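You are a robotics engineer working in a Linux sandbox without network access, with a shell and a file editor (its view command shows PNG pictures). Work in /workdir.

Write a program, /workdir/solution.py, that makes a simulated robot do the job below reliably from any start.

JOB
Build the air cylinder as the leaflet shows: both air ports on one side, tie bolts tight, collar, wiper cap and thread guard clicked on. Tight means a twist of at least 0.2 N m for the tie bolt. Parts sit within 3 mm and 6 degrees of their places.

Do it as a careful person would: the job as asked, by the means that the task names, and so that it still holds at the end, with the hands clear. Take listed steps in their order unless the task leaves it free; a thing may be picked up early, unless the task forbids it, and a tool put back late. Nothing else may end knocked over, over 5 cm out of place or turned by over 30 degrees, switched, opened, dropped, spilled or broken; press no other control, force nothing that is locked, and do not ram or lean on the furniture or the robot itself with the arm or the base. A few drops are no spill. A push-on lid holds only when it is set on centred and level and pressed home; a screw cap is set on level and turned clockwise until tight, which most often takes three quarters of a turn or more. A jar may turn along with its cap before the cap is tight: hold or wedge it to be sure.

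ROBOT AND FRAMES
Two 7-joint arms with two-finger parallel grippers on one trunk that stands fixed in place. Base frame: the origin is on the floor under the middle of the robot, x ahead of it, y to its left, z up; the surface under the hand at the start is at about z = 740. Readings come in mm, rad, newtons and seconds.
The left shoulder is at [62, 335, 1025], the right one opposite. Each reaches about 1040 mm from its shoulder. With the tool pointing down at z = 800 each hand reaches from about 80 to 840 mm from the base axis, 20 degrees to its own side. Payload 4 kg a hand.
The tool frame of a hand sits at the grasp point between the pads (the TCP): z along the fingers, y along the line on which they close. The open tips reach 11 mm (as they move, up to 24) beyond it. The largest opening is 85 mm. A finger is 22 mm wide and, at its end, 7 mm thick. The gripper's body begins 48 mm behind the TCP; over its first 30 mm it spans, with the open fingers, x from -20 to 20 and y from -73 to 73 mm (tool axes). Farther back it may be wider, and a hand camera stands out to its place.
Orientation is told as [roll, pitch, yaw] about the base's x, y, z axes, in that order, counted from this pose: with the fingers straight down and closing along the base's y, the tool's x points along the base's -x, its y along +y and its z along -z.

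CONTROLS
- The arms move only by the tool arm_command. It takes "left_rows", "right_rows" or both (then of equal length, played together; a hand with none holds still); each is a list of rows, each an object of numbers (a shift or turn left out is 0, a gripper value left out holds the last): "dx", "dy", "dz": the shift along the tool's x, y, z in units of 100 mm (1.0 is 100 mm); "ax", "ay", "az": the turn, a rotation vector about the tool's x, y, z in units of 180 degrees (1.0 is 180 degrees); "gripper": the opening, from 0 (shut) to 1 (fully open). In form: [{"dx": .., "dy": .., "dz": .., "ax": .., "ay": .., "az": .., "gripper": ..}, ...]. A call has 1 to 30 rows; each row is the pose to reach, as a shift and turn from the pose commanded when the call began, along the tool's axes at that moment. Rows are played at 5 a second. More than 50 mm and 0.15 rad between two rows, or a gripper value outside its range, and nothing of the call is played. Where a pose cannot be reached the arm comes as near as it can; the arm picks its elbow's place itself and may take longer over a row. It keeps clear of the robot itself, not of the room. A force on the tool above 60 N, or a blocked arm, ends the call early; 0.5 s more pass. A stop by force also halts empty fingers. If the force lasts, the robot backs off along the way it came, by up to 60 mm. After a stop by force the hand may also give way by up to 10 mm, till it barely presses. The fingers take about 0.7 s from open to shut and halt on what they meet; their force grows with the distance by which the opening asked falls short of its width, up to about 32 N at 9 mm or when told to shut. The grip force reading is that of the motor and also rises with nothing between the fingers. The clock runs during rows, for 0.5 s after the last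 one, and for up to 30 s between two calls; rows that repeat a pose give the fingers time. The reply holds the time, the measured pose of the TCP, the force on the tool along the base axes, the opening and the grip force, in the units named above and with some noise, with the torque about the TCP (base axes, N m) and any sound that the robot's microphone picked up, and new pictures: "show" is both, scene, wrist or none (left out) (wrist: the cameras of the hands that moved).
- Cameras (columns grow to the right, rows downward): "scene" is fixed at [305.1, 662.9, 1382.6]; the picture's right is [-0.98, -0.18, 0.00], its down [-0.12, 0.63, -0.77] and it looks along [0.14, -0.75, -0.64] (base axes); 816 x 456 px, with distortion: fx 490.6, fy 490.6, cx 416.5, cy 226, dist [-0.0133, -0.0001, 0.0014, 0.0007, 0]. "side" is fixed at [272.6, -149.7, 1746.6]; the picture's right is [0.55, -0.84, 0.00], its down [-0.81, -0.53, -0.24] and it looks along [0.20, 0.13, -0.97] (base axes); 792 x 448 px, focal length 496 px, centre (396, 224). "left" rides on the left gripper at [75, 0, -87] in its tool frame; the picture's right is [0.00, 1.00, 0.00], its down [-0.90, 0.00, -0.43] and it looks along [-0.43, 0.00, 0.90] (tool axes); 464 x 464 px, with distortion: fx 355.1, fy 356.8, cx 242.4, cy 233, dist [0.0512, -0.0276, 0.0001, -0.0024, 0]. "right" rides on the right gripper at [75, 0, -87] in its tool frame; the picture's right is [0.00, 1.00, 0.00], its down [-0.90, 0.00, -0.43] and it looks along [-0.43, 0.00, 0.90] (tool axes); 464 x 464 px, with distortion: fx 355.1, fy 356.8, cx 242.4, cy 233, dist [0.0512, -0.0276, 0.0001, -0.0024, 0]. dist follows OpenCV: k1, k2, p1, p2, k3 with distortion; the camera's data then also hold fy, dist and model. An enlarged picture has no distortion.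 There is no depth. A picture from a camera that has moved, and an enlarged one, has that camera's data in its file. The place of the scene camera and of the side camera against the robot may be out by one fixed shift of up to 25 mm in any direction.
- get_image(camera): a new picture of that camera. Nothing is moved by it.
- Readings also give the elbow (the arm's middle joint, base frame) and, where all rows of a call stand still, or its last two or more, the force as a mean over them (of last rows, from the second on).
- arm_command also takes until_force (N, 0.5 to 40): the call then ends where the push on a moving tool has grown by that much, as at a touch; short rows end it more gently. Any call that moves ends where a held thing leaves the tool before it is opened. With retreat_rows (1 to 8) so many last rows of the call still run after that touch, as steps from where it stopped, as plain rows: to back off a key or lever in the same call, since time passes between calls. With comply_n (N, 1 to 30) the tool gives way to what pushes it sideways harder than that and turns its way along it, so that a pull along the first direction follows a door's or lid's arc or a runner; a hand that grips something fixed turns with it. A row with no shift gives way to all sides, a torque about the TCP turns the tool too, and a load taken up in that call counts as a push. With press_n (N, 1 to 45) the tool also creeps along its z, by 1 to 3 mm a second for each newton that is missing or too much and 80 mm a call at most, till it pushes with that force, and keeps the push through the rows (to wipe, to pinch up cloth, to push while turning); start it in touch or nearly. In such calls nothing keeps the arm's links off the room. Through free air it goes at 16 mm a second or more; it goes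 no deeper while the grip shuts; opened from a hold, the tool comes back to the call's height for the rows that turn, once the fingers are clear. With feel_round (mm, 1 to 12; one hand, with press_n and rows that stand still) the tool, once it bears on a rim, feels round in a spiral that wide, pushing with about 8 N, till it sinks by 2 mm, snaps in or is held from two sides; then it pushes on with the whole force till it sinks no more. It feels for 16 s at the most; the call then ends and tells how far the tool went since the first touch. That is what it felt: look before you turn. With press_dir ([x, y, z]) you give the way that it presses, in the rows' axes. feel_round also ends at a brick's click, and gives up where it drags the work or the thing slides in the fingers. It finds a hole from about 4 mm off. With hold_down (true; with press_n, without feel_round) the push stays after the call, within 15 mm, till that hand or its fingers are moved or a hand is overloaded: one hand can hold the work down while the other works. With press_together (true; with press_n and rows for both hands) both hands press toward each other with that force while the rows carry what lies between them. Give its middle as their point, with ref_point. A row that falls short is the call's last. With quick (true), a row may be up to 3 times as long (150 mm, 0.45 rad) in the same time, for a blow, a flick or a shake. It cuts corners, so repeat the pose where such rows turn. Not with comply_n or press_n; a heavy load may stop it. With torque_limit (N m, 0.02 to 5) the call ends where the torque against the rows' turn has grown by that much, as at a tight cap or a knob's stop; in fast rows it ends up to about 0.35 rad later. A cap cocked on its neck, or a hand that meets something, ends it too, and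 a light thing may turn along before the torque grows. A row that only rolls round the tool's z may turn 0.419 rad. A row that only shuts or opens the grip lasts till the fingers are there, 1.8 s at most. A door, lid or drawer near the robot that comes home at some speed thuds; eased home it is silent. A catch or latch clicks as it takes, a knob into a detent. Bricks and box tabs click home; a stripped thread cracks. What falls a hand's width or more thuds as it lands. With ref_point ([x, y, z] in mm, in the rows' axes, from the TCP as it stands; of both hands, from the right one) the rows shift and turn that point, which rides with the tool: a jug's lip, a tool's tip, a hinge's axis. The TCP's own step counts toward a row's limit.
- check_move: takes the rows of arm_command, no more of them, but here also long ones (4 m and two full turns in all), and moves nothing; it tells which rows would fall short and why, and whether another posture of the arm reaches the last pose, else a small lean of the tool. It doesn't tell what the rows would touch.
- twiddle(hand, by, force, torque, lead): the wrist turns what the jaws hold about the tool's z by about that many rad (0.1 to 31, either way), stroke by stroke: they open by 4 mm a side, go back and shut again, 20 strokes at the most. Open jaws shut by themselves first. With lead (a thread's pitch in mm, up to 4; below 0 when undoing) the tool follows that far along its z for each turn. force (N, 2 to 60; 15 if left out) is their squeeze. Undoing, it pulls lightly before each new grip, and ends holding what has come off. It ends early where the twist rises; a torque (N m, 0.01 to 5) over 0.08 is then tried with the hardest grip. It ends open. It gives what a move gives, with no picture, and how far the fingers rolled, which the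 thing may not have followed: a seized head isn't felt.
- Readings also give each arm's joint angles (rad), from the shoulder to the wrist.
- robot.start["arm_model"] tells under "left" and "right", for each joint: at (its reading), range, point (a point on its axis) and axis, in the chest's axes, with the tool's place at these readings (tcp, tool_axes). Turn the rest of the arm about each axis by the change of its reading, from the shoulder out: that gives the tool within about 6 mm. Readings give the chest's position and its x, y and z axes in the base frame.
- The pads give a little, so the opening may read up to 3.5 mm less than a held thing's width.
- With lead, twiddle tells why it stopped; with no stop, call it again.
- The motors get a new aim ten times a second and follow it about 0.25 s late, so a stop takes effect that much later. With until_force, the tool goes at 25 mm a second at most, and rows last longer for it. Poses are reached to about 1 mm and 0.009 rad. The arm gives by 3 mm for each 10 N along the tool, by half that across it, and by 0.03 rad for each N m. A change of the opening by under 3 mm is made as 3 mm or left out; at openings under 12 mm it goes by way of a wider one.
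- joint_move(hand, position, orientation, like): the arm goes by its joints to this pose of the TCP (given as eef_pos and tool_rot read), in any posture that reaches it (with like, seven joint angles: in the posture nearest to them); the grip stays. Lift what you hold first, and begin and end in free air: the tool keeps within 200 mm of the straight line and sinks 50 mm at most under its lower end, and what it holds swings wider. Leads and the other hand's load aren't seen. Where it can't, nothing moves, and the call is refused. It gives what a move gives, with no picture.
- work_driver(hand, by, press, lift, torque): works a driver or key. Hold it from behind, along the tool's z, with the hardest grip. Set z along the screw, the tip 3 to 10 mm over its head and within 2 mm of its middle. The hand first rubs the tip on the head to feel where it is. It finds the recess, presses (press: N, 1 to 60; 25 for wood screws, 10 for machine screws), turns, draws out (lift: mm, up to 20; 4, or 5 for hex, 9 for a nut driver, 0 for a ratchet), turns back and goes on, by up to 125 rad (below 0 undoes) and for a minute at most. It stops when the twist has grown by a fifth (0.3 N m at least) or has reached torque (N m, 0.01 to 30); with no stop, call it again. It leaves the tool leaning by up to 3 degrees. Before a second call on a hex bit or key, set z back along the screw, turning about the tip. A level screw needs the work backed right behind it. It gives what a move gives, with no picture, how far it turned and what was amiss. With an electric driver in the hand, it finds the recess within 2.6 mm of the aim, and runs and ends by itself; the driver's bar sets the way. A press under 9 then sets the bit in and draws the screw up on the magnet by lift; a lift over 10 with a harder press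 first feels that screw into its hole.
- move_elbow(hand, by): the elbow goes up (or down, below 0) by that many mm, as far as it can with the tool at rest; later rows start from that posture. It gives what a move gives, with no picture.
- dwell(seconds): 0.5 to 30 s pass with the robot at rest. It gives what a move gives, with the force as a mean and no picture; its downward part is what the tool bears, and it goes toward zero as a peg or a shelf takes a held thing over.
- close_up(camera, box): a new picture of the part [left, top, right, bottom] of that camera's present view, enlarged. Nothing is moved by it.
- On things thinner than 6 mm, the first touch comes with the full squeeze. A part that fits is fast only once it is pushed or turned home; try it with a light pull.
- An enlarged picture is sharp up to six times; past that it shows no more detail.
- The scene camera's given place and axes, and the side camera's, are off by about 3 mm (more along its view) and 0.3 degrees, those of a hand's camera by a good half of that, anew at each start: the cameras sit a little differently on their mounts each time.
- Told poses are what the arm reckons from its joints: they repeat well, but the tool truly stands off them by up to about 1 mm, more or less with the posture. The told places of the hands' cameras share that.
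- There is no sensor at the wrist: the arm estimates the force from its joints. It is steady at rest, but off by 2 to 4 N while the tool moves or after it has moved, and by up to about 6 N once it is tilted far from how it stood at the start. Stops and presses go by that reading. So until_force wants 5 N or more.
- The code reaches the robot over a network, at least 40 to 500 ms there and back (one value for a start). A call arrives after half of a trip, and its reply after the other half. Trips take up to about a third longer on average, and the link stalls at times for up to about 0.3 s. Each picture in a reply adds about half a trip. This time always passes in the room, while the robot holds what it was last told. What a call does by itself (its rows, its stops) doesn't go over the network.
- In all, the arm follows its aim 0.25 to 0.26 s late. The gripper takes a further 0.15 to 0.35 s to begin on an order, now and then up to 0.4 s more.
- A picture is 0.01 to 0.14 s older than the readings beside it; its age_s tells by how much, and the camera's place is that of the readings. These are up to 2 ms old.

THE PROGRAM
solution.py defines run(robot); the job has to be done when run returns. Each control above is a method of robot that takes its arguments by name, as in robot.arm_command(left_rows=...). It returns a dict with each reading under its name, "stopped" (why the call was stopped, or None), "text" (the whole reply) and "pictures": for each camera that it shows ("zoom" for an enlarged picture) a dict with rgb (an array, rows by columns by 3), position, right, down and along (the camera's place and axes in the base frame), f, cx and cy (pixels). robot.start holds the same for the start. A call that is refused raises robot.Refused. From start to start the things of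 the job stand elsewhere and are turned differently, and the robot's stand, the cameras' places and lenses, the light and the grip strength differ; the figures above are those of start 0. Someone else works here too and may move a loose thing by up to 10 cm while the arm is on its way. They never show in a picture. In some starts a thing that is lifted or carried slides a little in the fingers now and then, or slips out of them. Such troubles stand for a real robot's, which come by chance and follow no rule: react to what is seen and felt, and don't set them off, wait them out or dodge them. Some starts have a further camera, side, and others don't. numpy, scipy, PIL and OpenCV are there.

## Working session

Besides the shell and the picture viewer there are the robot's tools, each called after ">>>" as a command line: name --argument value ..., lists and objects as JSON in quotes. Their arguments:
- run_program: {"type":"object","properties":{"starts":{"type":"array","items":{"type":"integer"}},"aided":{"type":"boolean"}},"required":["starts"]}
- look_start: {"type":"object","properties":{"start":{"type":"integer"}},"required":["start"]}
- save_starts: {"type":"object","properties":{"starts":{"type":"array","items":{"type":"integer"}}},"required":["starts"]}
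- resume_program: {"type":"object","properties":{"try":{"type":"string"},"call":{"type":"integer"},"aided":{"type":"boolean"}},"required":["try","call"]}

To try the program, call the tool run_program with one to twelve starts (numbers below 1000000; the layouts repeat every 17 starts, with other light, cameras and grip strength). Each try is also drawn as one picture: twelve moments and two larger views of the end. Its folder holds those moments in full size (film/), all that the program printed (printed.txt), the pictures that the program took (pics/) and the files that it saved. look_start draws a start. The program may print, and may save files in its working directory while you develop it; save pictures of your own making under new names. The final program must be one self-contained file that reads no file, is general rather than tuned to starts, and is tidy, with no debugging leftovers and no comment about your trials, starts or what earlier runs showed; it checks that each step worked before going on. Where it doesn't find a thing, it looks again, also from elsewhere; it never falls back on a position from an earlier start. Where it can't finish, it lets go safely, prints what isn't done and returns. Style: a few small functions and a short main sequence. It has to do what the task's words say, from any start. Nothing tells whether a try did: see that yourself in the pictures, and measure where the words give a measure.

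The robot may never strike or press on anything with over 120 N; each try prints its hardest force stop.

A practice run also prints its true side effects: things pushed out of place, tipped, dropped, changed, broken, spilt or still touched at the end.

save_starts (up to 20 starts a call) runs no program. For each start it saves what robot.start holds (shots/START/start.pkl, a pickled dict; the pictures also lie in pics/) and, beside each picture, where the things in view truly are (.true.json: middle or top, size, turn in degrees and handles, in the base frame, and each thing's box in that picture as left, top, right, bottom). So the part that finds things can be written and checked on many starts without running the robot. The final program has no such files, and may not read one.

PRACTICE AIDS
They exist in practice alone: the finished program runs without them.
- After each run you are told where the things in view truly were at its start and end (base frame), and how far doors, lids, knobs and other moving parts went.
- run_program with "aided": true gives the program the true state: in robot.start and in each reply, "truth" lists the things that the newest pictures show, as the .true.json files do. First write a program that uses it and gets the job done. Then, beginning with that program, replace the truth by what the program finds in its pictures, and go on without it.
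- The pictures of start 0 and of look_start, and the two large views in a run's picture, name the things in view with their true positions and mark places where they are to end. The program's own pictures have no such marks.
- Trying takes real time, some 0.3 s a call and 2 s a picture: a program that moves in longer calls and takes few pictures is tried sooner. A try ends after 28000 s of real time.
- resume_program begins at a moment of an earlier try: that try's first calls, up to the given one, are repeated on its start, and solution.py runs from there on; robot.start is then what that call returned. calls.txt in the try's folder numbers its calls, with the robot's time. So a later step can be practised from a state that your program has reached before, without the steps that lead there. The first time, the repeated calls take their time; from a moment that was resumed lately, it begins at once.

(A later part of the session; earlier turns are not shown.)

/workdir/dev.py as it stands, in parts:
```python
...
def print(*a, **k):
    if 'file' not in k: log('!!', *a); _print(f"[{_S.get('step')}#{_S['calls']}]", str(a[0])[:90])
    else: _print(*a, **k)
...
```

>>> run_program --starts '[120,121,122,123,124,125,126,127,128,129,130,131]'

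```text
start 120: the program ran to its end; ended at 2408 s after 730 calls; force stops 0; side effects: none; picture: runs/060_start120/film.png
truly, at the start (base frame, mm): cylinder base middle [443.0, 56.0, 762.0], turned -93.0 degrees; barrel seal middle [565.0, -40.0, 755.0], turned -90.0 degrees; bumper ring middle [445.0, 288.0, 744.0], turned -57.0 degrees; piston rod middle [734.0, -277.0, 828.0], turned 149.0 degrees; piston seal middle [304.0, -208.0, 744.0], turned -150.0 degrees; guide ring middle [454.0, -122.0, 745.0], turned -133.0 degrees; magnet ring middle [427.0, 171.0, 744.0], turned 165.0 degrees; piston seal middle [316.0, -46.0, 744.0], turned 158.0 degrees; piston disc middle [347.0, 59.0, 744.0], turned -172.0 degrees; cylinder barrel middle [588.0, 57.0, 788.0], turned -100.0 degrees; stepped seal middle [585.0, 157.0, 745.0], turned -107.0 degrees; cylinder head middle [421.0, -221.0, 759.0], turned -81.0 degrees; guide bush middle [489.0, -336.0, 753.0], turned -67.0 degrees; tie bolt middle [566.0, -111.0, 826.0], turned -90.0 degrees; tie bolt middle [566.0, -167.0, 826.0], turned -90.0 degrees; tie bolt middle [566.0, -223.0, 826.0], turned -90.0 degrees
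truly, at the end (base frame, mm): cylinder base middle [443.0, 58.0, 762.0], turned -92.0 degrees; barrel seal middle [451.0, 57.0, 776.0], turned -107.0 degrees; bumper ring middle [452.0, 58.0, 784.0], turned -58.0 degrees; piston rod middle [452.0, 57.0, 852.0], turned -168.0 degrees; piston seal middle [452.0, 57.0, 798.0], turned 28.0 degrees; guide ring middle [451.0, 57.0, 808.0], turned 14.0 degrees; magnet ring middle [451.0, 57.0, 817.0], turned 163.0 degrees; piston seal middle [452.0, 57.0, 825.0], turned 114.0 degrees; piston disc middle [452.0, 57.0, 834.0], turned 18.0 degrees; cylinder barrel middle [452.0, 57.0, 826.0], turned -102.0 degrees; stepped seal middle [452.0, 57.0, 873.0], turned -154.0 degrees; cylinder head middle [444.0, 58.0, 890.0], turned -92.0 degrees; guide bush middle [452.0, 58.0, 905.0], turned -69.0 degrees; tie bolt middle [422.0, 89.0, 844.0], turned -149.0 degrees; tie bolt middle [480.0, 27.0, 844.0], turned 95.0 degrees; tie bolt middle [482.0, 87.0, 844.0], turned -154.0 degrees
The cylinder is assembled.

start 121: the program ran to its end; ended at 2743 s after 836 calls; force stops 0; side effects: none; picture: runs/060_start121/film.png
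truly, at the start (base frame, mm): cylinder base middle [531.0, 83.0, 762.0], turned -109.0 degrees; barrel seal middle [665.0, -40.0, 755.0], turned -90.0 degrees; bumper ring middle [424.0, 78.0, 744.0], turned -5.0 degrees; piston rod middle [862.0, -194.0, 828.0], turned -151.0 degrees; piston seal middle [414.0, 154.0, 744.0], turned 84.0 degrees; guide ring middle [428.0, -404.0, 745.0], turned -128.0 degrees; magnet ring middle [645.0, 109.0, 744.0], turned 115.0 degrees; piston seal middle [507.0, -51.0, 744.0], turned -41.0 degrees; piston disc middle [500.0, -147.0, 744.0], turned -54.0 degrees; cylinder barrel middle [631.0, 280.0, 788.0], turned 140.0 degrees; stepped seal middle [459.0, 284.0, 745.0], turned -76.0 degrees; cylinder head middle [509.0, -296.0, 759.0], turned -4.0 degrees; guide bush middle [726.0, -103.0, 753.0], turned 1.0 degrees; tie bolt middle [666.0, -111.0, 826.0], turned -90.0 degrees; tie bolt middle [666.0, -167.0, 826.0], turned -90.0 degrees; tie bolt middle [666.0, -223.0, 826.0], turned -90.0 degrees
truly, at the end (base frame, mm): cylinder base middle [531.0, 84.0, 762.0], turned -110.0 degrees; barrel seal middle [538.0, 80.0, 776.0], turned 115.0 degrees; bumper ring middle [538.0, 81.0, 784.0], turned 21.0 degrees; piston rod middle [539.0, 81.0, 852.0], turned -35.0 degrees; piston seal middle [539.0, 81.0, 825.0], turned -80.0 degrees; guide ring middle [539.0, 81.0, 808.0], turned 62.0 degrees; magnet ring middle [539.0, 81.0, 817.0], turned 124.0 degrees; piston seal middle [539.0, 81.0, 798.0], turned -46.0 degrees; piston disc middle [538.0, 81.0, 834.0], turned -33.0 degrees; cylinder barrel middle [539.0, 81.0, 826.0], turned 103.0 degrees; cylinder head middle [531.0, 83.0, 890.0], turned -110.0 degrees; guide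 bush middle [539.0, 81.0, 905.0], turned 56.0 degrees; tie bolt middle [577.0, 99.0, 844.0], turned -41.0 degrees; tie bolt middle [556.0, 42.0, 844.0], turned -134.0 degrees; tie bolt middle [520.0, 119.0, 844.0], turned -93.0 degrees; tie bolt middle [500.0, 63.0, 844.0], turned -164.0 degrees
Trouble: the bumper ring is not seen in the fingers
The cylinder is assembled.

start 122: the program ran to its end; ended at 2425 s after 713 calls; force stops 0; side effects: none; picture: runs/060_start122/film.png
truly, at the start (base frame, mm): cylinder base middle [509.0, 16.0, 762.0], turned -95.0 degrees; barrel seal middle [665.0, -140.0, 755.0], turned -90.0 degrees; bumper ring middle [592.0, 229.0, 744.0], turned 113.0 degrees; piston rod middle [497.0, -223.0, 828.0], turned -165.0 degrees; piston seal middle [465.0, -128.0, 744.0], turned -31.0 degrees; guide ring middle [515.0, -511.0, 745.0], turned -19.0 degrees; magnet ring middle [478.0, 186.0, 744.0], turned -40.0 degrees; piston seal middle [451.0, -416.0, 744.0], turned 68.0 degrees; piston disc middle [715.0, -45.0, 744.0], turned 91.0 degrees; cylinder barrel middle [403.0, 89.0, 788.0], turned 1.0 degrees; stepped seal middle [621.0, 69.0, 745.0], turned -179.0 degrees; cylinder head middle [801.0, -452.0, 759.0], turned -57.0 degrees; guide bush middle [604.0, -171.0, 753.0], turned -90.0 degrees; tie bolt middle [666.0, -211.0, 826.0], turned -90.0 degrees; tie bolt middle [666.0, -267.0, 826.0], turned -90.0 degrees; tie bolt middle [666.0, -323.0, 826.0], turned -90.0 degrees
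truly, at the end (base frame, mm): cylinder base middle [511.0, 15.0, 762.0], turned -97.0 degrees; barrel seal middle [519.0, 14.0, 776.0], turned -142.0 degrees; bumper ring middle [519.0, 14.0, 784.0], turned -130.0 degrees; piston rod middle [519.0, 14.0, 852.0], turned -139.0 degrees; piston seal middle [520.0, 14.0, 825.0], turned -36.0 degrees; guide ring middle [520.0, 14.0, 808.0], turned -176.0 degrees; magnet ring middle [520.0, 14.0, 817.0], turned -75.0 degrees; piston seal middle [520.0, 14.0, 798.0], turned -87.0 degrees; piston disc middle [519.0, 14.0, 834.0], turned 57.0 degrees; cylinder barrel middle [520.0, 14.0, 826.0], turned 143.0 degrees; stepped seal middle [519.0, 13.0, 872.0], turned -171.0 degrees; cylinder head middle [511.0, 15.0, 890.0], turned -97.0 degrees; guide bush middle [519.0, 14.0, 905.0], turned 23.0 degrees; tie bolt middle [485.0, -12.0, 844.0], turned 176.0 degrees; tie bolt middle [552.0, 41.0, 844.0], turned -169.0 degrees; tie bolt middle [492.0, 47.0, 844.0], turned -171.0 degrees
The cylinder is assembled.

start 123: the program ran to its end; ended at 2573 s after 792 calls; force stops 0; side effects: none; picture: runs/060_start123/film.png
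truly, at the start (base frame, mm): cylinder base middle [511.0, 95.0, 762.0], turned -87.0 degrees; barrel seal middle [565.0, -40.0, 755.0], turned -90.0 degrees; bumper ring middle [408.0, 100.0, 744.0], turned 74.0 degrees; piston rod middle [652.0, -382.0, 828.0], turned -77.0 degrees; piston seal middle [443.0, -246.0, 744.0], turned -174.0 degrees; guide ring middle [708.0, -248.0, 745.0], turned -53.0 degrees; magnet ring middle [384.0, 309.0, 744.0], turned -19.0 degrees; piston seal middle [360.0, -102.0, 744.0], turned 129.0 degrees; piston disc middle [619.0, -42.0, 744.0], turned -139.0 degrees; cylinder barrel middle [455.0, -39.0, 788.0], turned 113.0 degrees; stepped seal middle [488.0, 236.0, 745.0], turned -136.0 degrees; cylinder head middle [337.0, -360.0, 759.0], turned -37.0 degrees; guide bush middle [388.0, -179.0, 753.0], turned -98.0 degrees; tie bolt middle [566.0, -111.0, 826.0], turned -90.0 degrees; tie bolt middle [566.0, -167.0, 826.0], turned -90.0 degrees; tie bolt middle [566.0, -223.0, 826.0], turned -90.0 degrees
truly, at the end (base frame, mm): cylinder base middle [512.0, 95.0, 762.0], turned -87.0 degrees; barrel seal middle [519.0, 95.0, 776.0], turned 78.0 degrees; bumper ring middle [520.0, 96.0, 784.0], turned 88.0 degrees; piston rod middle [520.0, 96.0, 852.0], turned -31.0 degrees; piston seal middle [520.0, 96.0, 825.0], turned -13.0 degrees; guide ring middle [520.0, 96.0, 808.0], turned 138.0 degrees; magnet ring middle [520.0, 96.0, 817.0], turned 133.0 degrees; piston seal middle [520.0, 96.0, 798.0], turned -94.0 degrees; piston disc middle [520.0, 96.0, 834.0], turned -127.0 degrees; cylinder barrel middle [520.0, 96.0, 826.0], turned -122.0 degrees; stepped seal middle [520.0, 96.0, 872.0], turned 2.0 degrees; cylinder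 head middle [512.0, 95.0, 890.0], turned -87.0 degrees; guide bush middle [520.0, 96.0, 905.0], turned -5.0 degrees; tie bolt middle [548.0, 127.0, 844.0], turned -10.0 degrees; tie bolt middle [551.0, 67.0, 844.0], turned -137.0 degrees; tie bolt middle [491.0, 64.0, 844.0], turned -176.0 degrees
Trouble: the bumper ring is not seen in the fingers
The cylinder is assembled.

start 124: the program ran to its end; ended at 2985 s after 966 calls; force stops 0; side effects: none; picture: runs/060_start124/film.png
truly, at the start (base frame, mm): cylinder base middle [597.0, 66.0, 762.0], turned -64.0 degrees; barrel seal middle [715.0, -90.0, 755.0], turned -90.0 degrees; bumper ring middle [537.0, 331.0, 744.0], turned -171.0 degrees; piston rod middle [591.0, -359.0, 828.0], turned -151.0 degrees; piston seal middle [483.0, -33.0, 744.0], turned -8.0 degrees; guide ring middle [766.0, -68.0, 745.0], turned 139.0 degrees; magnet ring middle [460.0, 156.0, 744.0], turned -128.0 degrees; piston seal middle [595.0, -69.0, 744.0], turned 47.0 degrees; piston disc middle [529.0, -212.0, 744.0], turned -19.0 degrees; cylinder barrel middle [758.0, 49.0, 788.0], turned -148.0 degrees; stepped seal middle [594.0, 224.0, 745.0], turned 74.0 degrees; cylinder head middle [850.0, -350.0, 759.0], turned -144.0 degrees; guide bush middle [533.0, -151.0, 753.0], turned -175.0 degrees; tie bolt middle [716.0, -161.0, 826.0], turned -90.0 degrees; tie bolt middle [716.0, -217.0, 826.0], turned -90.0 degrees; tie bolt middle [716.0, -273.0, 826.0], turned -90.0 degrees
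truly, at the end (base frame, mm): cylinder base middle [597.0, 67.0, 762.0], turned -64.0 degrees; barrel seal middle [604.0, 70.0, 776.0], turned -50.0 degrees; bumper ring middle [604.0, 70.0, 784.0], turned 126.0 degrees; piston rod middle [604.0, 70.0, 852.0], turned -106.0 degrees; guide ring middle [605.0, 71.0, 808.0], turned -107.0 degrees; magnet ring middle [605.0, 71.0, 817.0], turned -165.0 degrees; piston seal middle [605.0, 71.0, 798.0], turned 57.0 degrees; piston disc middle [605.0, 71.0, 834.0], turned -165.0 degrees; cylinder barrel middle [605.0, 70.0, 826.0], turned -61.0 degrees; stepped seal middle [605.0, 70.0, 872.0], turned 69.0 degrees; cylinder head middle [597.0, 66.0, 890.0], turned -64.0 degrees; guide bush middle [604.0, 70.0, 905.0], turned -105.0 degrees; tie bolt middle [618.0, 110.0, 844.0], turned -123.0 degrees; tie bolt middle [644.0, 56.0, 844.0], turned 122.0 degrees; tie bolt middle [564.0, 84.0, 844.0], turned -87.0 degrees; tie bolt middle [590.0, 30.0, 844.0], turned -118.0 degrees
Trouble: the piston rod slipped out of the fingers
Trouble: the fingers missed the magnet ring
Trouble: the piston disc slipped out of the fingers
Trouble: the tie bolt slipped out of the fingers
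The cylinder is assembled.

start 125: the program ran to its end; ended at 3263 s after 913 calls; force stops 0; side effects: none; picture: runs/060_start125/film.png
truly, at the start (base frame, mm): cylinder base middle [616.0, -235.0, 762.0], turned -60.0 degrees; barrel seal middle [715.0, -40.0, 755.0], turned -90.0 degrees; bumper ring middle [491.0, 211.0, 744.0], turned -171.0 degrees; piston rod middle [697.0, -440.0, 812.0], turned 86.0 degrees; piston seal middle [474.0, 279.0, 744.0], turned -176.0 degrees; guide ring middle [827.0, -166.0, 745.0], turned 28.0 degrees; magnet ring middle [559.0, 294.0, 744.0], turned 78.0 degrees; piston seal middle [453.0, -362.0, 744.0], turned 173.0 degrees; piston disc middle [745.0, 94.0, 744.0], turned -77.0 degrees; cylinder barrel middle [738.0, 299.0, 788.0], turned -8.0 degrees; stepped seal middle [624.0, -2.0, 745.0], turned -37.0 degrees; cylinder head middle [461.0, -18.0, 759.0], turned -176.0 degrees; guide bush middle [750.0, 202.0, 753.0], turned 72.0 degrees; tie bolt middle [716.0, -111.0, 826.0], turned -90.0 degrees; tie bolt middle [716.0, -167.0, 826.0], turned -90.0 degrees; tie bolt middle [716.0, -223.0, 826.0], turned -90.0 degrees
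truly, at the end (base frame, mm): cylinder base middle [525.0, 82.0, 762.0], turned -60.0 degrees; barrel seal middle [532.0, 87.0, 776.0], turned -105.0 degrees; bumper ring middle [533.0, 87.0, 784.0], turned -127.0 degrees; piston rod middle [533.0, 86.0, 852.0], turned 96.0 degrees; piston seal middle [533.0, 87.0, 825.0], turned -9.0 degrees; guide ring middle [533.0, 86.0, 808.0], turned 88.0 degrees; magnet ring middle [532.0, 87.0, 817.0], turned 78.0 degrees; piston seal middle [533.0, 86.0, 798.0], turned 23.0 degrees; piston disc middle [532.0, 87.0, 834.0], turned 27.0 degrees; cylinder barrel middle [533.0, 87.0, 826.0], turned -97.0 degrees; stepped seal middle [532.0, 86.0, 873.0], turned -97.0 degrees; cylinder head middle [526.0, 82.0, 890.0], turned -60.0 degrees; guide bush middle [533.0, 86.0, 905.0], turned 27.0 degrees; tie bolt middle [543.0, 127.0, 844.0], turned -116.0 degrees; tie bolt middle [521.0, 45.0, 844.0], turned -143.0 degrees; tie bolt middle [573.0, 75.0, 844.0], turned 142.0 degrees
Trouble: the piston rod is not where it was
The cylinder is assembled.

start 126: the program ran to its end; ended at 3455 s after 1228 calls; force stops 0; side effects: none; picture: runs/060_start126/film.png
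truly, at the start (base frame, mm): cylinder base middle [623.0, -25.0, 762.0], turned 171.0 degrees; barrel seal middle [715.0, -140.0, 755.0], turned -90.0 degrees; bumper ring middle [465.0, -129.0, 744.0], turned 85.0 degrees; piston rod middle [492.0, -518.0, 828.0], turned 138.0 degrees; piston seal middle [505.0, 38.0, 744.0], turned 45.0 degrees; guide ring middle [574.0, -188.0, 745.0], turned 134.0 degrees; magnet ring middle [649.0, 181.0, 744.0], turned -76.0 degrees; piston seal middle [661.0, -139.0, 744.0], turned -95.0 degrees; piston disc middle [515.0, 125.0, 744.0], turned -92.0 degrees; cylinder barrel middle [750.0, 185.0, 788.0], turned 44.0 degrees; stepped seal middle [640.0, 95.0, 745.0], turned 109.0 degrees; cylinder head middle [630.0, -445.0, 759.0], turned -70.0 degrees; guide bush middle [623.0, -315.0, 753.0], turned 179.0 degrees; tie bolt middle [716.0, -211.0, 826.0], turned -90.0 degrees; tie bolt middle [716.0, -267.0, 826.0], turned -90.0 degrees; tie bolt middle [716.0, -323.0, 826.0], turned -90.0 degrees
truly, at the end (base frame, mm): cylinder base middle [547.0, -47.0, 762.0], turned 170.0 degrees; barrel seal middle [546.0, -55.0, 776.0], turned 141.0 degrees; bumper ring middle [546.0, -55.0, 784.0], turned -40.0 degrees; piston rod middle [546.0, -55.0, 852.0], turned -154.0 degrees; piston seal middle [546.0, -55.0, 798.0], turned 53.0 degrees; guide ring middle [546.0, -55.0, 808.0], turned 169.0 degrees; magnet ring middle [546.0, -56.0, 817.0], turned 138.0 degrees; piston seal middle [546.0, -55.0, 825.0], turned 149.0 degrees; piston disc middle [546.0, -55.0, 834.0], turned -128.0 degrees; cylinder barrel middle [546.0, -55.0, 826.0], turned -29.0 degrees; stepped seal middle [546.0, -56.0, 873.0], turned -126.0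 degrees; cylinder head middle [547.0, -48.0, 890.0], turned 170.0 degrees; guide bush middle [546.0, -56.0, 905.0], turned -71.0 degrees; tie bolt middle [581.0, -31.0, 844.0], turned -111.0 degrees; tie bolt middle [511.0, -80.0, 844.0], turned 178.0 degrees; tie bolt middle [521.0, -21.0, 844.0], turned -126.0 degrees
Trouble: the piston disc slipped out of the fingers
Trouble: the piston disc is not home
Trouble: the piston disc is not home
Trouble: the piston disc is not home
Trouble: the fingers missed the piston disc
Trouble: the piston disc is not home
Trouble: the fingers missed the piston disc
Trouble: the piston disc slipped out of the fingers
The cylinder is assembled.

start 127: the program ran to its end; ended at 2662 s after 857 calls; force stops 0; side effects: none; picture: runs/060_start127/film.png
truly, at the start (base frame, mm): cylinder base middle [400.0, -32.0, 762.0], turned -85.0 degrees; barrel seal middle [565.0, -140.0, 755.0], turned -90.0 degrees; bumper ring middle [328.0, -224.0, 744.0], turned 101.0 degrees; piston rod middle [466.0, -237.0, 828.0], turned 104.0 degrees; piston seal middle [592.0, 52.0, 744.0], turned 118.0 degrees; guide ring middle [488.0, -162.0, 745.0], turned 175.0 degrees; magnet ring middle [341.0, 147.0, 744.0], turned -107.0 degrees; piston seal middle [289.0, -421.0, 744.0], turned -127.0 degrees; piston disc middle [474.0, -349.0, 744.0], turned 170.0 degrees; cylinder barrel middle [558.0, -35.0, 788.0], turned -103.0 degrees; stepped seal middle [286.0, 23.0, 745.0], turned 70.0 degrees; cylinder head middle [385.0, -434.0, 759.0], turned -6.0 degrees; guide bush middle [695.0, -415.0, 753.0], turned 70.0 degrees; tie bolt middle [566.0, -211.0, 826.0], turned -90.0 degrees; tie bolt middle [566.0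, -267.0, 826.0], turned -90.0 degrees; tie bolt middle [566.0, -323.0, 826.0], turned -90.0 degrees
truly, at the end (base frame, mm): cylinder base middle [401.0, -32.0, 762.0], turned -85.0 degrees; barrel seal middle [409.0, -31.0, 776.0], turned 80.0 degrees; bumper ring middle [409.0, -31.0, 784.0], turned 61.0 degrees; piston rod middle [409.0, -32.0, 852.0], turned -96.0 degrees; piston seal middle [409.0, -32.0, 798.0], turned 53.0 degrees; guide ring middle [410.0, -32.0, 808.0], turned -51.0 degrees; piston seal middle [410.0, -32.0, 825.0], turned 155.0 degrees; piston disc middle [409.0, -32.0, 834.0], turned -52.0 degrees; cylinder barrel middle [409.0, -31.0, 826.0], turned -159.0 degrees; stepped seal middle [409.0, -31.0, 873.0], turned 134.0 degrees; cylinder head middle [402.0, -32.0, 890.0], turned -85.0 degrees; guide bush middle [410.0, -32.0, 905.0], turned -66.0 degrees; tie bolt middle [377.0, -4.0, 844.0], turned -83.0 degrees; tie bolt middle [441.0, -59.0, 844.0], turned -60.0 degrees; tie bolt middle [382.0, -64.0, 844.0], turned -161.0 degrees; tie bolt middle [436.0, 1.0, 844.0], turned -82.0 degrees
Trouble: the tie bolt slipped out of the fingers
Trouble: the guide bush slipped out of the fingers
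The cylinder is assembled.

start 128: the program ran to its end; ended at 2974 s after 938 calls; force stops 0; side effects: none; picture: runs/060_start128/film.png
truly, at the start (base frame, mm): cylinder base middle [462.0, 77.0, 762.0], turned -91.0 degrees; barrel seal middle [565.0, -40.0, 755.0], turned -90.0 degrees; bumper ring middle [317.0, 109.0, 744.0], turned -20.0 degrees; piston rod middle [723.0, -177.0, 828.0], turned 71.0 degrees; piston seal middle [363.0, 30.0, 744.0], turned -176.0 degrees; guide ring middle [379.0, -285.0, 745.0], turned 63.0 degrees; magnet ring middle [423.0, 239.0, 744.0], turned 103.0 degrees; piston seal middle [314.0, -128.0, 744.0], turned -96.0 degrees; piston disc middle [366.0, -45.0, 744.0], turned -107.0 degrees; cylinder barrel middle [332.0, 191.0, 788.0], turned 87.0 degrees; stepped seal middle [601.0, 50.0, 745.0], turned -86.0 degrees; cylinder head middle [453.0, -174.0, 759.0], turned -91.0 degrees; guide bush middle [552.0, 167.0, 753.0], turned -60.0 degrees; tie bolt middle [566.0, -111.0, 826.0], turned -90.0 degrees; tie bolt middle [566.0, -167.0, 826.0], turned -90.0 degrees; tie bolt middle [566.0, -223.0, 826.0], turned -90.0 degrees
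truly, at the end (base frame, mm): cylinder base middle [463.0, 78.0, 762.0], turned -91.0 degrees; barrel seal middle [471.0, 77.0, 776.0], turned -46.0 degrees; bumper ring middle [471.0, 78.0, 784.0], turned 51.0 degrees; piston rod middle [471.0, 77.0, 852.0], turned 99.0 degrees; piston seal middle [471.0, 77.0, 825.0], turned 47.0 degrees; guide ring middle [471.0, 77.0, 808.0], turned -113.0 degrees; magnet ring middle [472.0, 77.0, 817.0], turned 145.0 degrees; piston seal middle [471.0, 77.0, 798.0], turned 157.0 degrees; piston disc middle [471.0, 77.0, 834.0], turned -16.0 degrees; cylinder barrel middle [471.0, 77.0, 826.0], turned 147.0 degrees; stepped seal middle [471.0, 77.0, 872.0], turned 64.0 degrees; cylinder head middle [463.0, 77.0, 890.0], turned -91.0 degrees; guide bush middle [472.0, 77.0, 905.0], turned -79.0 degrees; tie bolt middle [441.0, 108.0, 844.0], turned -147.0 degrees; tie bolt middle [500.0, 47.0, 844.0], turned 108.0 degrees; tie bolt middle [501.0, 107.0, 844.0], turned -167.0 degrees
Trouble: the collar slipped out of the fingers
Trouble: the guide bush slipped out of the fingers
The cylinder is assembled.

start 129: the program ran to its end; ended at 3313 s after 1038 calls; force stops 0; side effects: none; picture: runs/060_start129/film.png
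truly, at the start (base frame, mm): cylinder base middle [718.0, 28.0, 762.0], turned 88.0 degrees; barrel seal middle [715.0, -90.0, 755.0], turned -90.0 degrees; bumper ring middle [444.0, 36.0, 744.0], turned 152.0 degrees; piston rod middle [594.0, -174.0, 828.0], turned 145.0 degrees; piston seal middle [515.0, 187.0, 744.0], turned 8.0 degrees; guide ring middle [513.0, -282.0, 745.0], turned 23.0 degrees; magnet ring middle [539.0, 78.0, 744.0], turned -147.0 degrees; piston seal middle [463.0, -79.0, 744.0], turned -24.0 degrees; piston disc middle [612.0, -330.0, 744.0], turned -66.0 degrees; cylinder barrel middle [667.0, 275.0, 788.0], turned 71.0 degrees; stepped seal middle [617.0, 184.0, 745.0], turned -172.0 degrees; cylinder head middle [817.0, -281.0, 759.0], turned -75.0 degrees; guide bush middle [635.0, 98.0, 753.0], turned 78.0 degrees; tie bolt middle [716.0, -161.0, 826.0], turned -90.0 degrees; tie bolt middle [716.0, -217.0, 826.0], turned -90.0 degrees; tie bolt middle [716.0, -273.0, 826.0], turned -90.0 degrees
truly, at the end (base frame, mm): cylinder base middle [646.0, 16.0, 762.0], turned 90.0 degrees; barrel seal middle [638.0, 15.0, 776.0], turned -105.0 degrees; bumper ring middle [638.0, 16.0, 784.0], turned 19.0 degrees; piston rod middle [638.0, 16.0, 852.0], turned 161.0 degrees; piston seal middle [638.0, 15.0, 825.0], turned 0.0 degrees; guide ring middle [638.0, 15.0, 808.0], turned -151.0 degrees; magnet ring middle [638.0, 15.0, 817.0], turned 79.0 degrees; piston seal middle [638.0, 15.0, 798.0], turned -38.0 degrees; piston disc middle [638.0, 16.0, 834.0], turned 53.0 degrees; cylinder barrel middle [638.0, 15.0, 826.0], turned 49.0 degrees; stepped seal middle [637.0, 15.0, 873.0], turned -68.0 degrees; cylinder head middle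 [645.0, 16.0, 890.0], turned 90.0 degrees; guide bush middle [638.0, 16.0, 905.0], turned 76.0 degrees; tie bolt middle [608.0, -15.0, 844.0], turned -161.0 degrees; tie bolt middle [608.0, 45.0, 844.0], turned 146.0 degrees; tie bolt middle [668.0, -14.0, 844.0], turned -107.0 degrees
Trouble: the magnet ring slipped out of the fingers
Trouble: the piston seal slipped out of the fingers
Trouble: the barrel slipped out of the fingers
Trouble: the tie bolt slipped out of the fingers
The cylinder is assembled.

start 130: the program ran to its end; ended at 2729 s after 854 calls; force stops 0; side effects: none; picture: runs/060_start130/film.png
truly, at the start (base frame, mm): cylinder base middle [461.0, 73.0, 762.0], turned -92.0 degrees; barrel seal middle [565.0, -40.0, 755.0], turned -90.0 degrees; bumper ring middle [356.0, -7.0, 744.0], turned -136.0 degrees; piston rod middle [666.0, -235.0, 828.0], turned -177.0 degrees; piston seal middle [320.0, -105.0, 744.0], turned 89.0 degrees; guide ring middle [389.0, -197.0, 745.0], turned 57.0 degrees; magnet ring middle [420.0, 212.0, 744.0], turned -61.0 degrees; piston seal middle [299.0, -213.0, 744.0], turned -16.0 degrees; piston disc middle [307.0, 158.0, 744.0], turned -60.0 degrees; cylinder barrel middle [452.0, -94.0, 788.0], turned -150.0 degrees; stepped seal middle [572.0, 288.0, 745.0], turned -163.0 degrees; cylinder head middle [446.0, -365.0, 759.0], turned -113.0 degrees; guide bush middle [534.0, 196.0, 753.0], turned 2.0 degrees; tie bolt middle [566.0, -111.0, 826.0], turned -90.0 degrees; tie bolt middle [566.0, -167.0, 826.0], turned -90.0 degrees; tie bolt middle [566.0, -223.0, 826.0], turned -90.0 degrees
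truly, at the end (base frame, mm): cylinder base middle [469.0, 74.0, 762.0], turned -93.0 degrees; barrel seal middle [476.0, 73.0, 776.0], turned 87.0 degrees; bumper ring middle [477.0, 73.0, 784.0], turned -136.0 degrees; piston rod middle [477.0, 74.0, 852.0], turned -154.0 degrees; piston seal middle [477.0, 73.0, 825.0], turned 73.0 degrees; guide ring middle [477.0, 73.0, 808.0], turned -137.0 degrees; magnet ring middle [477.0, 73.0, 817.0], turned -61.0 degrees; piston seal middle [477.0, 73.0, 798.0], turned 177.0 degrees; piston disc middle [477.0, 73.0, 834.0], turned -25.0 degrees; cylinder barrel middle [477.0, 73.0, 826.0], turned 90.0 degrees; stepped seal middle [477.0, 73.0, 872.0], turned -61.0 degrees; cylinder head middle [469.0, 73.0, 890.0], turned -93.0 degrees; guide bush middle [477.0, 73.0, 905.0], turned -106.0 degrees; tie bolt middle [508.0, 102.0, 844.0], turned -145.0 degrees; tie bolt middle [448.0, 105.0, 844.0], turned -159.0 degrees; tie bolt middle [505.0, 42.0, 844.0], turned -99.0 degrees
Trouble: the piston seal is not seen in the fingers
The cylinder is assembled.

start 131: the program ran to its end; ended at 1932 s after 821 calls; force stops 0; side effects: cyl magnet on the floor; picture: runs/060_start131/film.png
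truly, at the start (base frame, mm): cylinder base middle [502.0, -117.0, 762.0], turned 148.0 degrees; barrel seal middle [715.0, -90.0, 755.0], turned -90.0 degrees; bumper ring middle [509.0, -246.0, 744.0], turned -7.0 degrees; piston rod middle [869.0, -270.0, 828.0], turned -106.0 degrees; piston seal middle [555.0, -386.0, 744.0], turned -59.0 degrees; guide ring middle [461.0, -443.0, 745.0], turned -35.0 degrees; magnet ring middle [414.0, 109.0, 744.0], turned 92.0 degrees; piston seal middle [416.0, -256.0, 744.0], turned 124.0 degrees; piston disc middle [787.0, -199.0, 744.0], turned 5.0 degrees; cylinder barrel middle [725.0, 126.0, 788.0], turned 152.0 degrees; stepped seal middle [669.0, 241.0, 745.0], turned 73.0 degrees; cylinder head middle [604.0, -266.0, 759.0], turned -90.0 degrees; guide bush middle [461.0, -332.0, 753.0], turned -133.0 degrees; tie bolt middle [716.0, -161.0, 826.0], turned -90.0 degrees; tie bolt middle [716.0, -217.0, 826.0], turned -90.0 degrees; tie bolt middle [716.0, -273.0, 826.0], turned -90.0 degrees
truly, at the end (base frame, mm): cylinder base middle [502.0, -117.0, 762.0], turned 148.0 degrees; barrel seal middle [498.0, -124.0, 776.0], turned 13.0 degrees; bumper ring middle [498.0, -124.0, 784.0], turned 20.0 degrees; piston rod middle [498.0, -124.0, 852.0], turned 175.0 degrees; piston seal middle [555.0, -386.0, 744.0], turned -59.0 degrees; guide ring middle [498.0, -124.0, 808.0], turned -11.0 degrees; magnet ring middle [411.0, 144.0, 4.0], turned 50.0 degrees; piston seal middle [499.0, -124.0, 798.0], turned -74.0 degrees; piston disc middle [787.0, -199.0, 744.0], turned 5.0 degrees; cylinder barrel middle [725.0, 126.0, 788.0], turned 152.0 degrees; stepped seal middle [669.0, 241.0, 745.0], turned 73.0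 degrees; cylinder head middle [604.0, -266.0, 759.0], turned -90.0 degrees; guide bush middle [461.0, -332.0, 753.0], turned -133.0 degrees; tie bolt middle [716.0, -161.0, 826.0], turned -90.0 degrees; tie bolt middle [716.0, -217.0, 826.0], turned -90.0 degrees; tie bolt middle [716.0, -273.0, 826.0], turned -90.0 degrees
Trouble: the magnet ring slipped out of the fingers
Trouble: a magnet ring is not found
Trouble: a magnet ring is not found
Trouble: a magnet ring is not found
Trouble: a magnet ring is not found
Trouble: a magnet ring is not found
Trouble: a magnet ring is not found
Trouble: a magnet ring is not found
Trouble: the magnet ring is not where it was
Trouble: a magnet ring is not found
Not done: mount the magnet ring; mount the piston seal; mount the piston disc; mount the collar; mount the barrel; mount the stepped seal; mount the head; set in tie bolt 1; set in tie bolt 2; set in tie bolt 3; set in tie bolt 4; tighten the tie bolts; mount the guide bush; mount the wiper cap; mount the thread guard
```

```bash
cd /workdir && ls runs/060_start120/film && python3 - <<'E'
import cv2,glob,numpy as np
from PIL import Image
im=Image.open('/workdir/runs/060_start120/film.png'); print(im.size)
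E
head -5 runs/060_start131/calls.txt | cut -c1-300; wc -l runs/060_start131/calls.txt
```

```text
00_0s.png
01_71s.png
02_137s.png
03_224s.png
04_360s.png
05_551s.png
06_778s.png
07_1016s.png
08_1251s.png
09_1601s.png
10_2047s.png
11_2408s.png
(1280, 1000)
1 1.6 s move_elbow
2 3.9 s move_elbow
3 12.7 s joint_move
4 13.7 s arm_command
5 21.6 s joint_move
821 runs/060_start131/calls.txt
```

View /workdir/runs/060_start126/film.png

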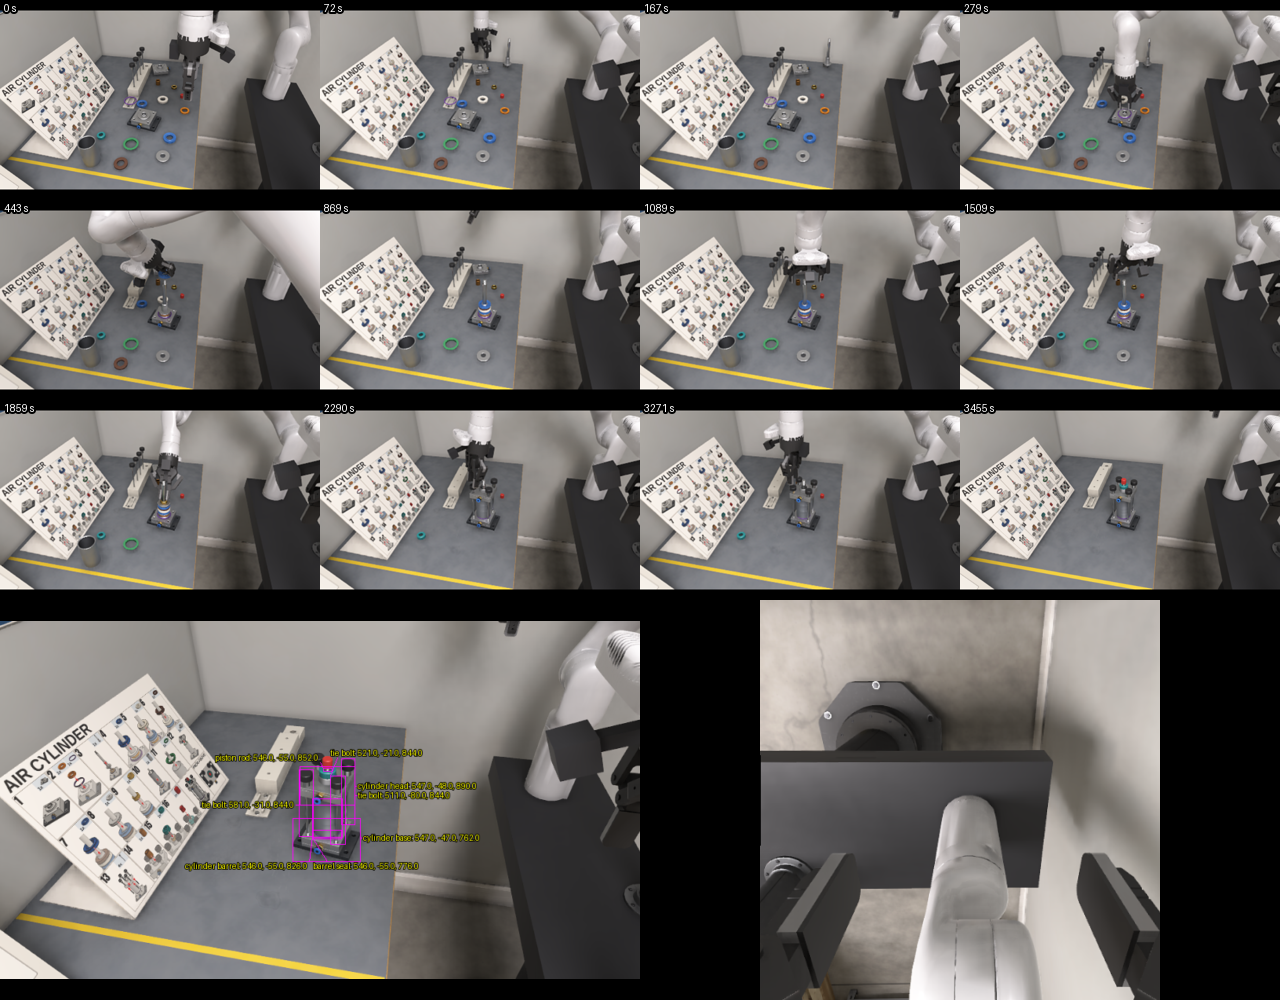

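```bash
cd /workdir && ls runs | tail -15 && wc -l solution.py && diff -rq src src_bak8; ls runs/060_start120 runs/060_start120/film; ls runs/060_start120/pics | tail -8
```

```text
059_start205
059_start208
059_start211
060_start120
060_start121
060_start122
060_start123
060_start124
060_start125
060_start126
060_start127
060_start128
060_start129
060_start130
060_start131
1871 solution.py
runs/060_start120:
calls.txt
film
film.png
pics
printed.txt
solution.py

runs/060_start120/film:
00_0s.png
01_71s.png
02_137s.png
03_224s.png
04_360s.png
05_551s.png
06_778s.png
07_1016s.png
08_1251s.png
09_1601s.png
10_2047s.png
11_2408s.png
782_zoom.json
782_zoom.png
783_zoom.json
783_zoom.png
793_zoom.json
793_zoom.png
794_zoom.json
794_zoom.png
```

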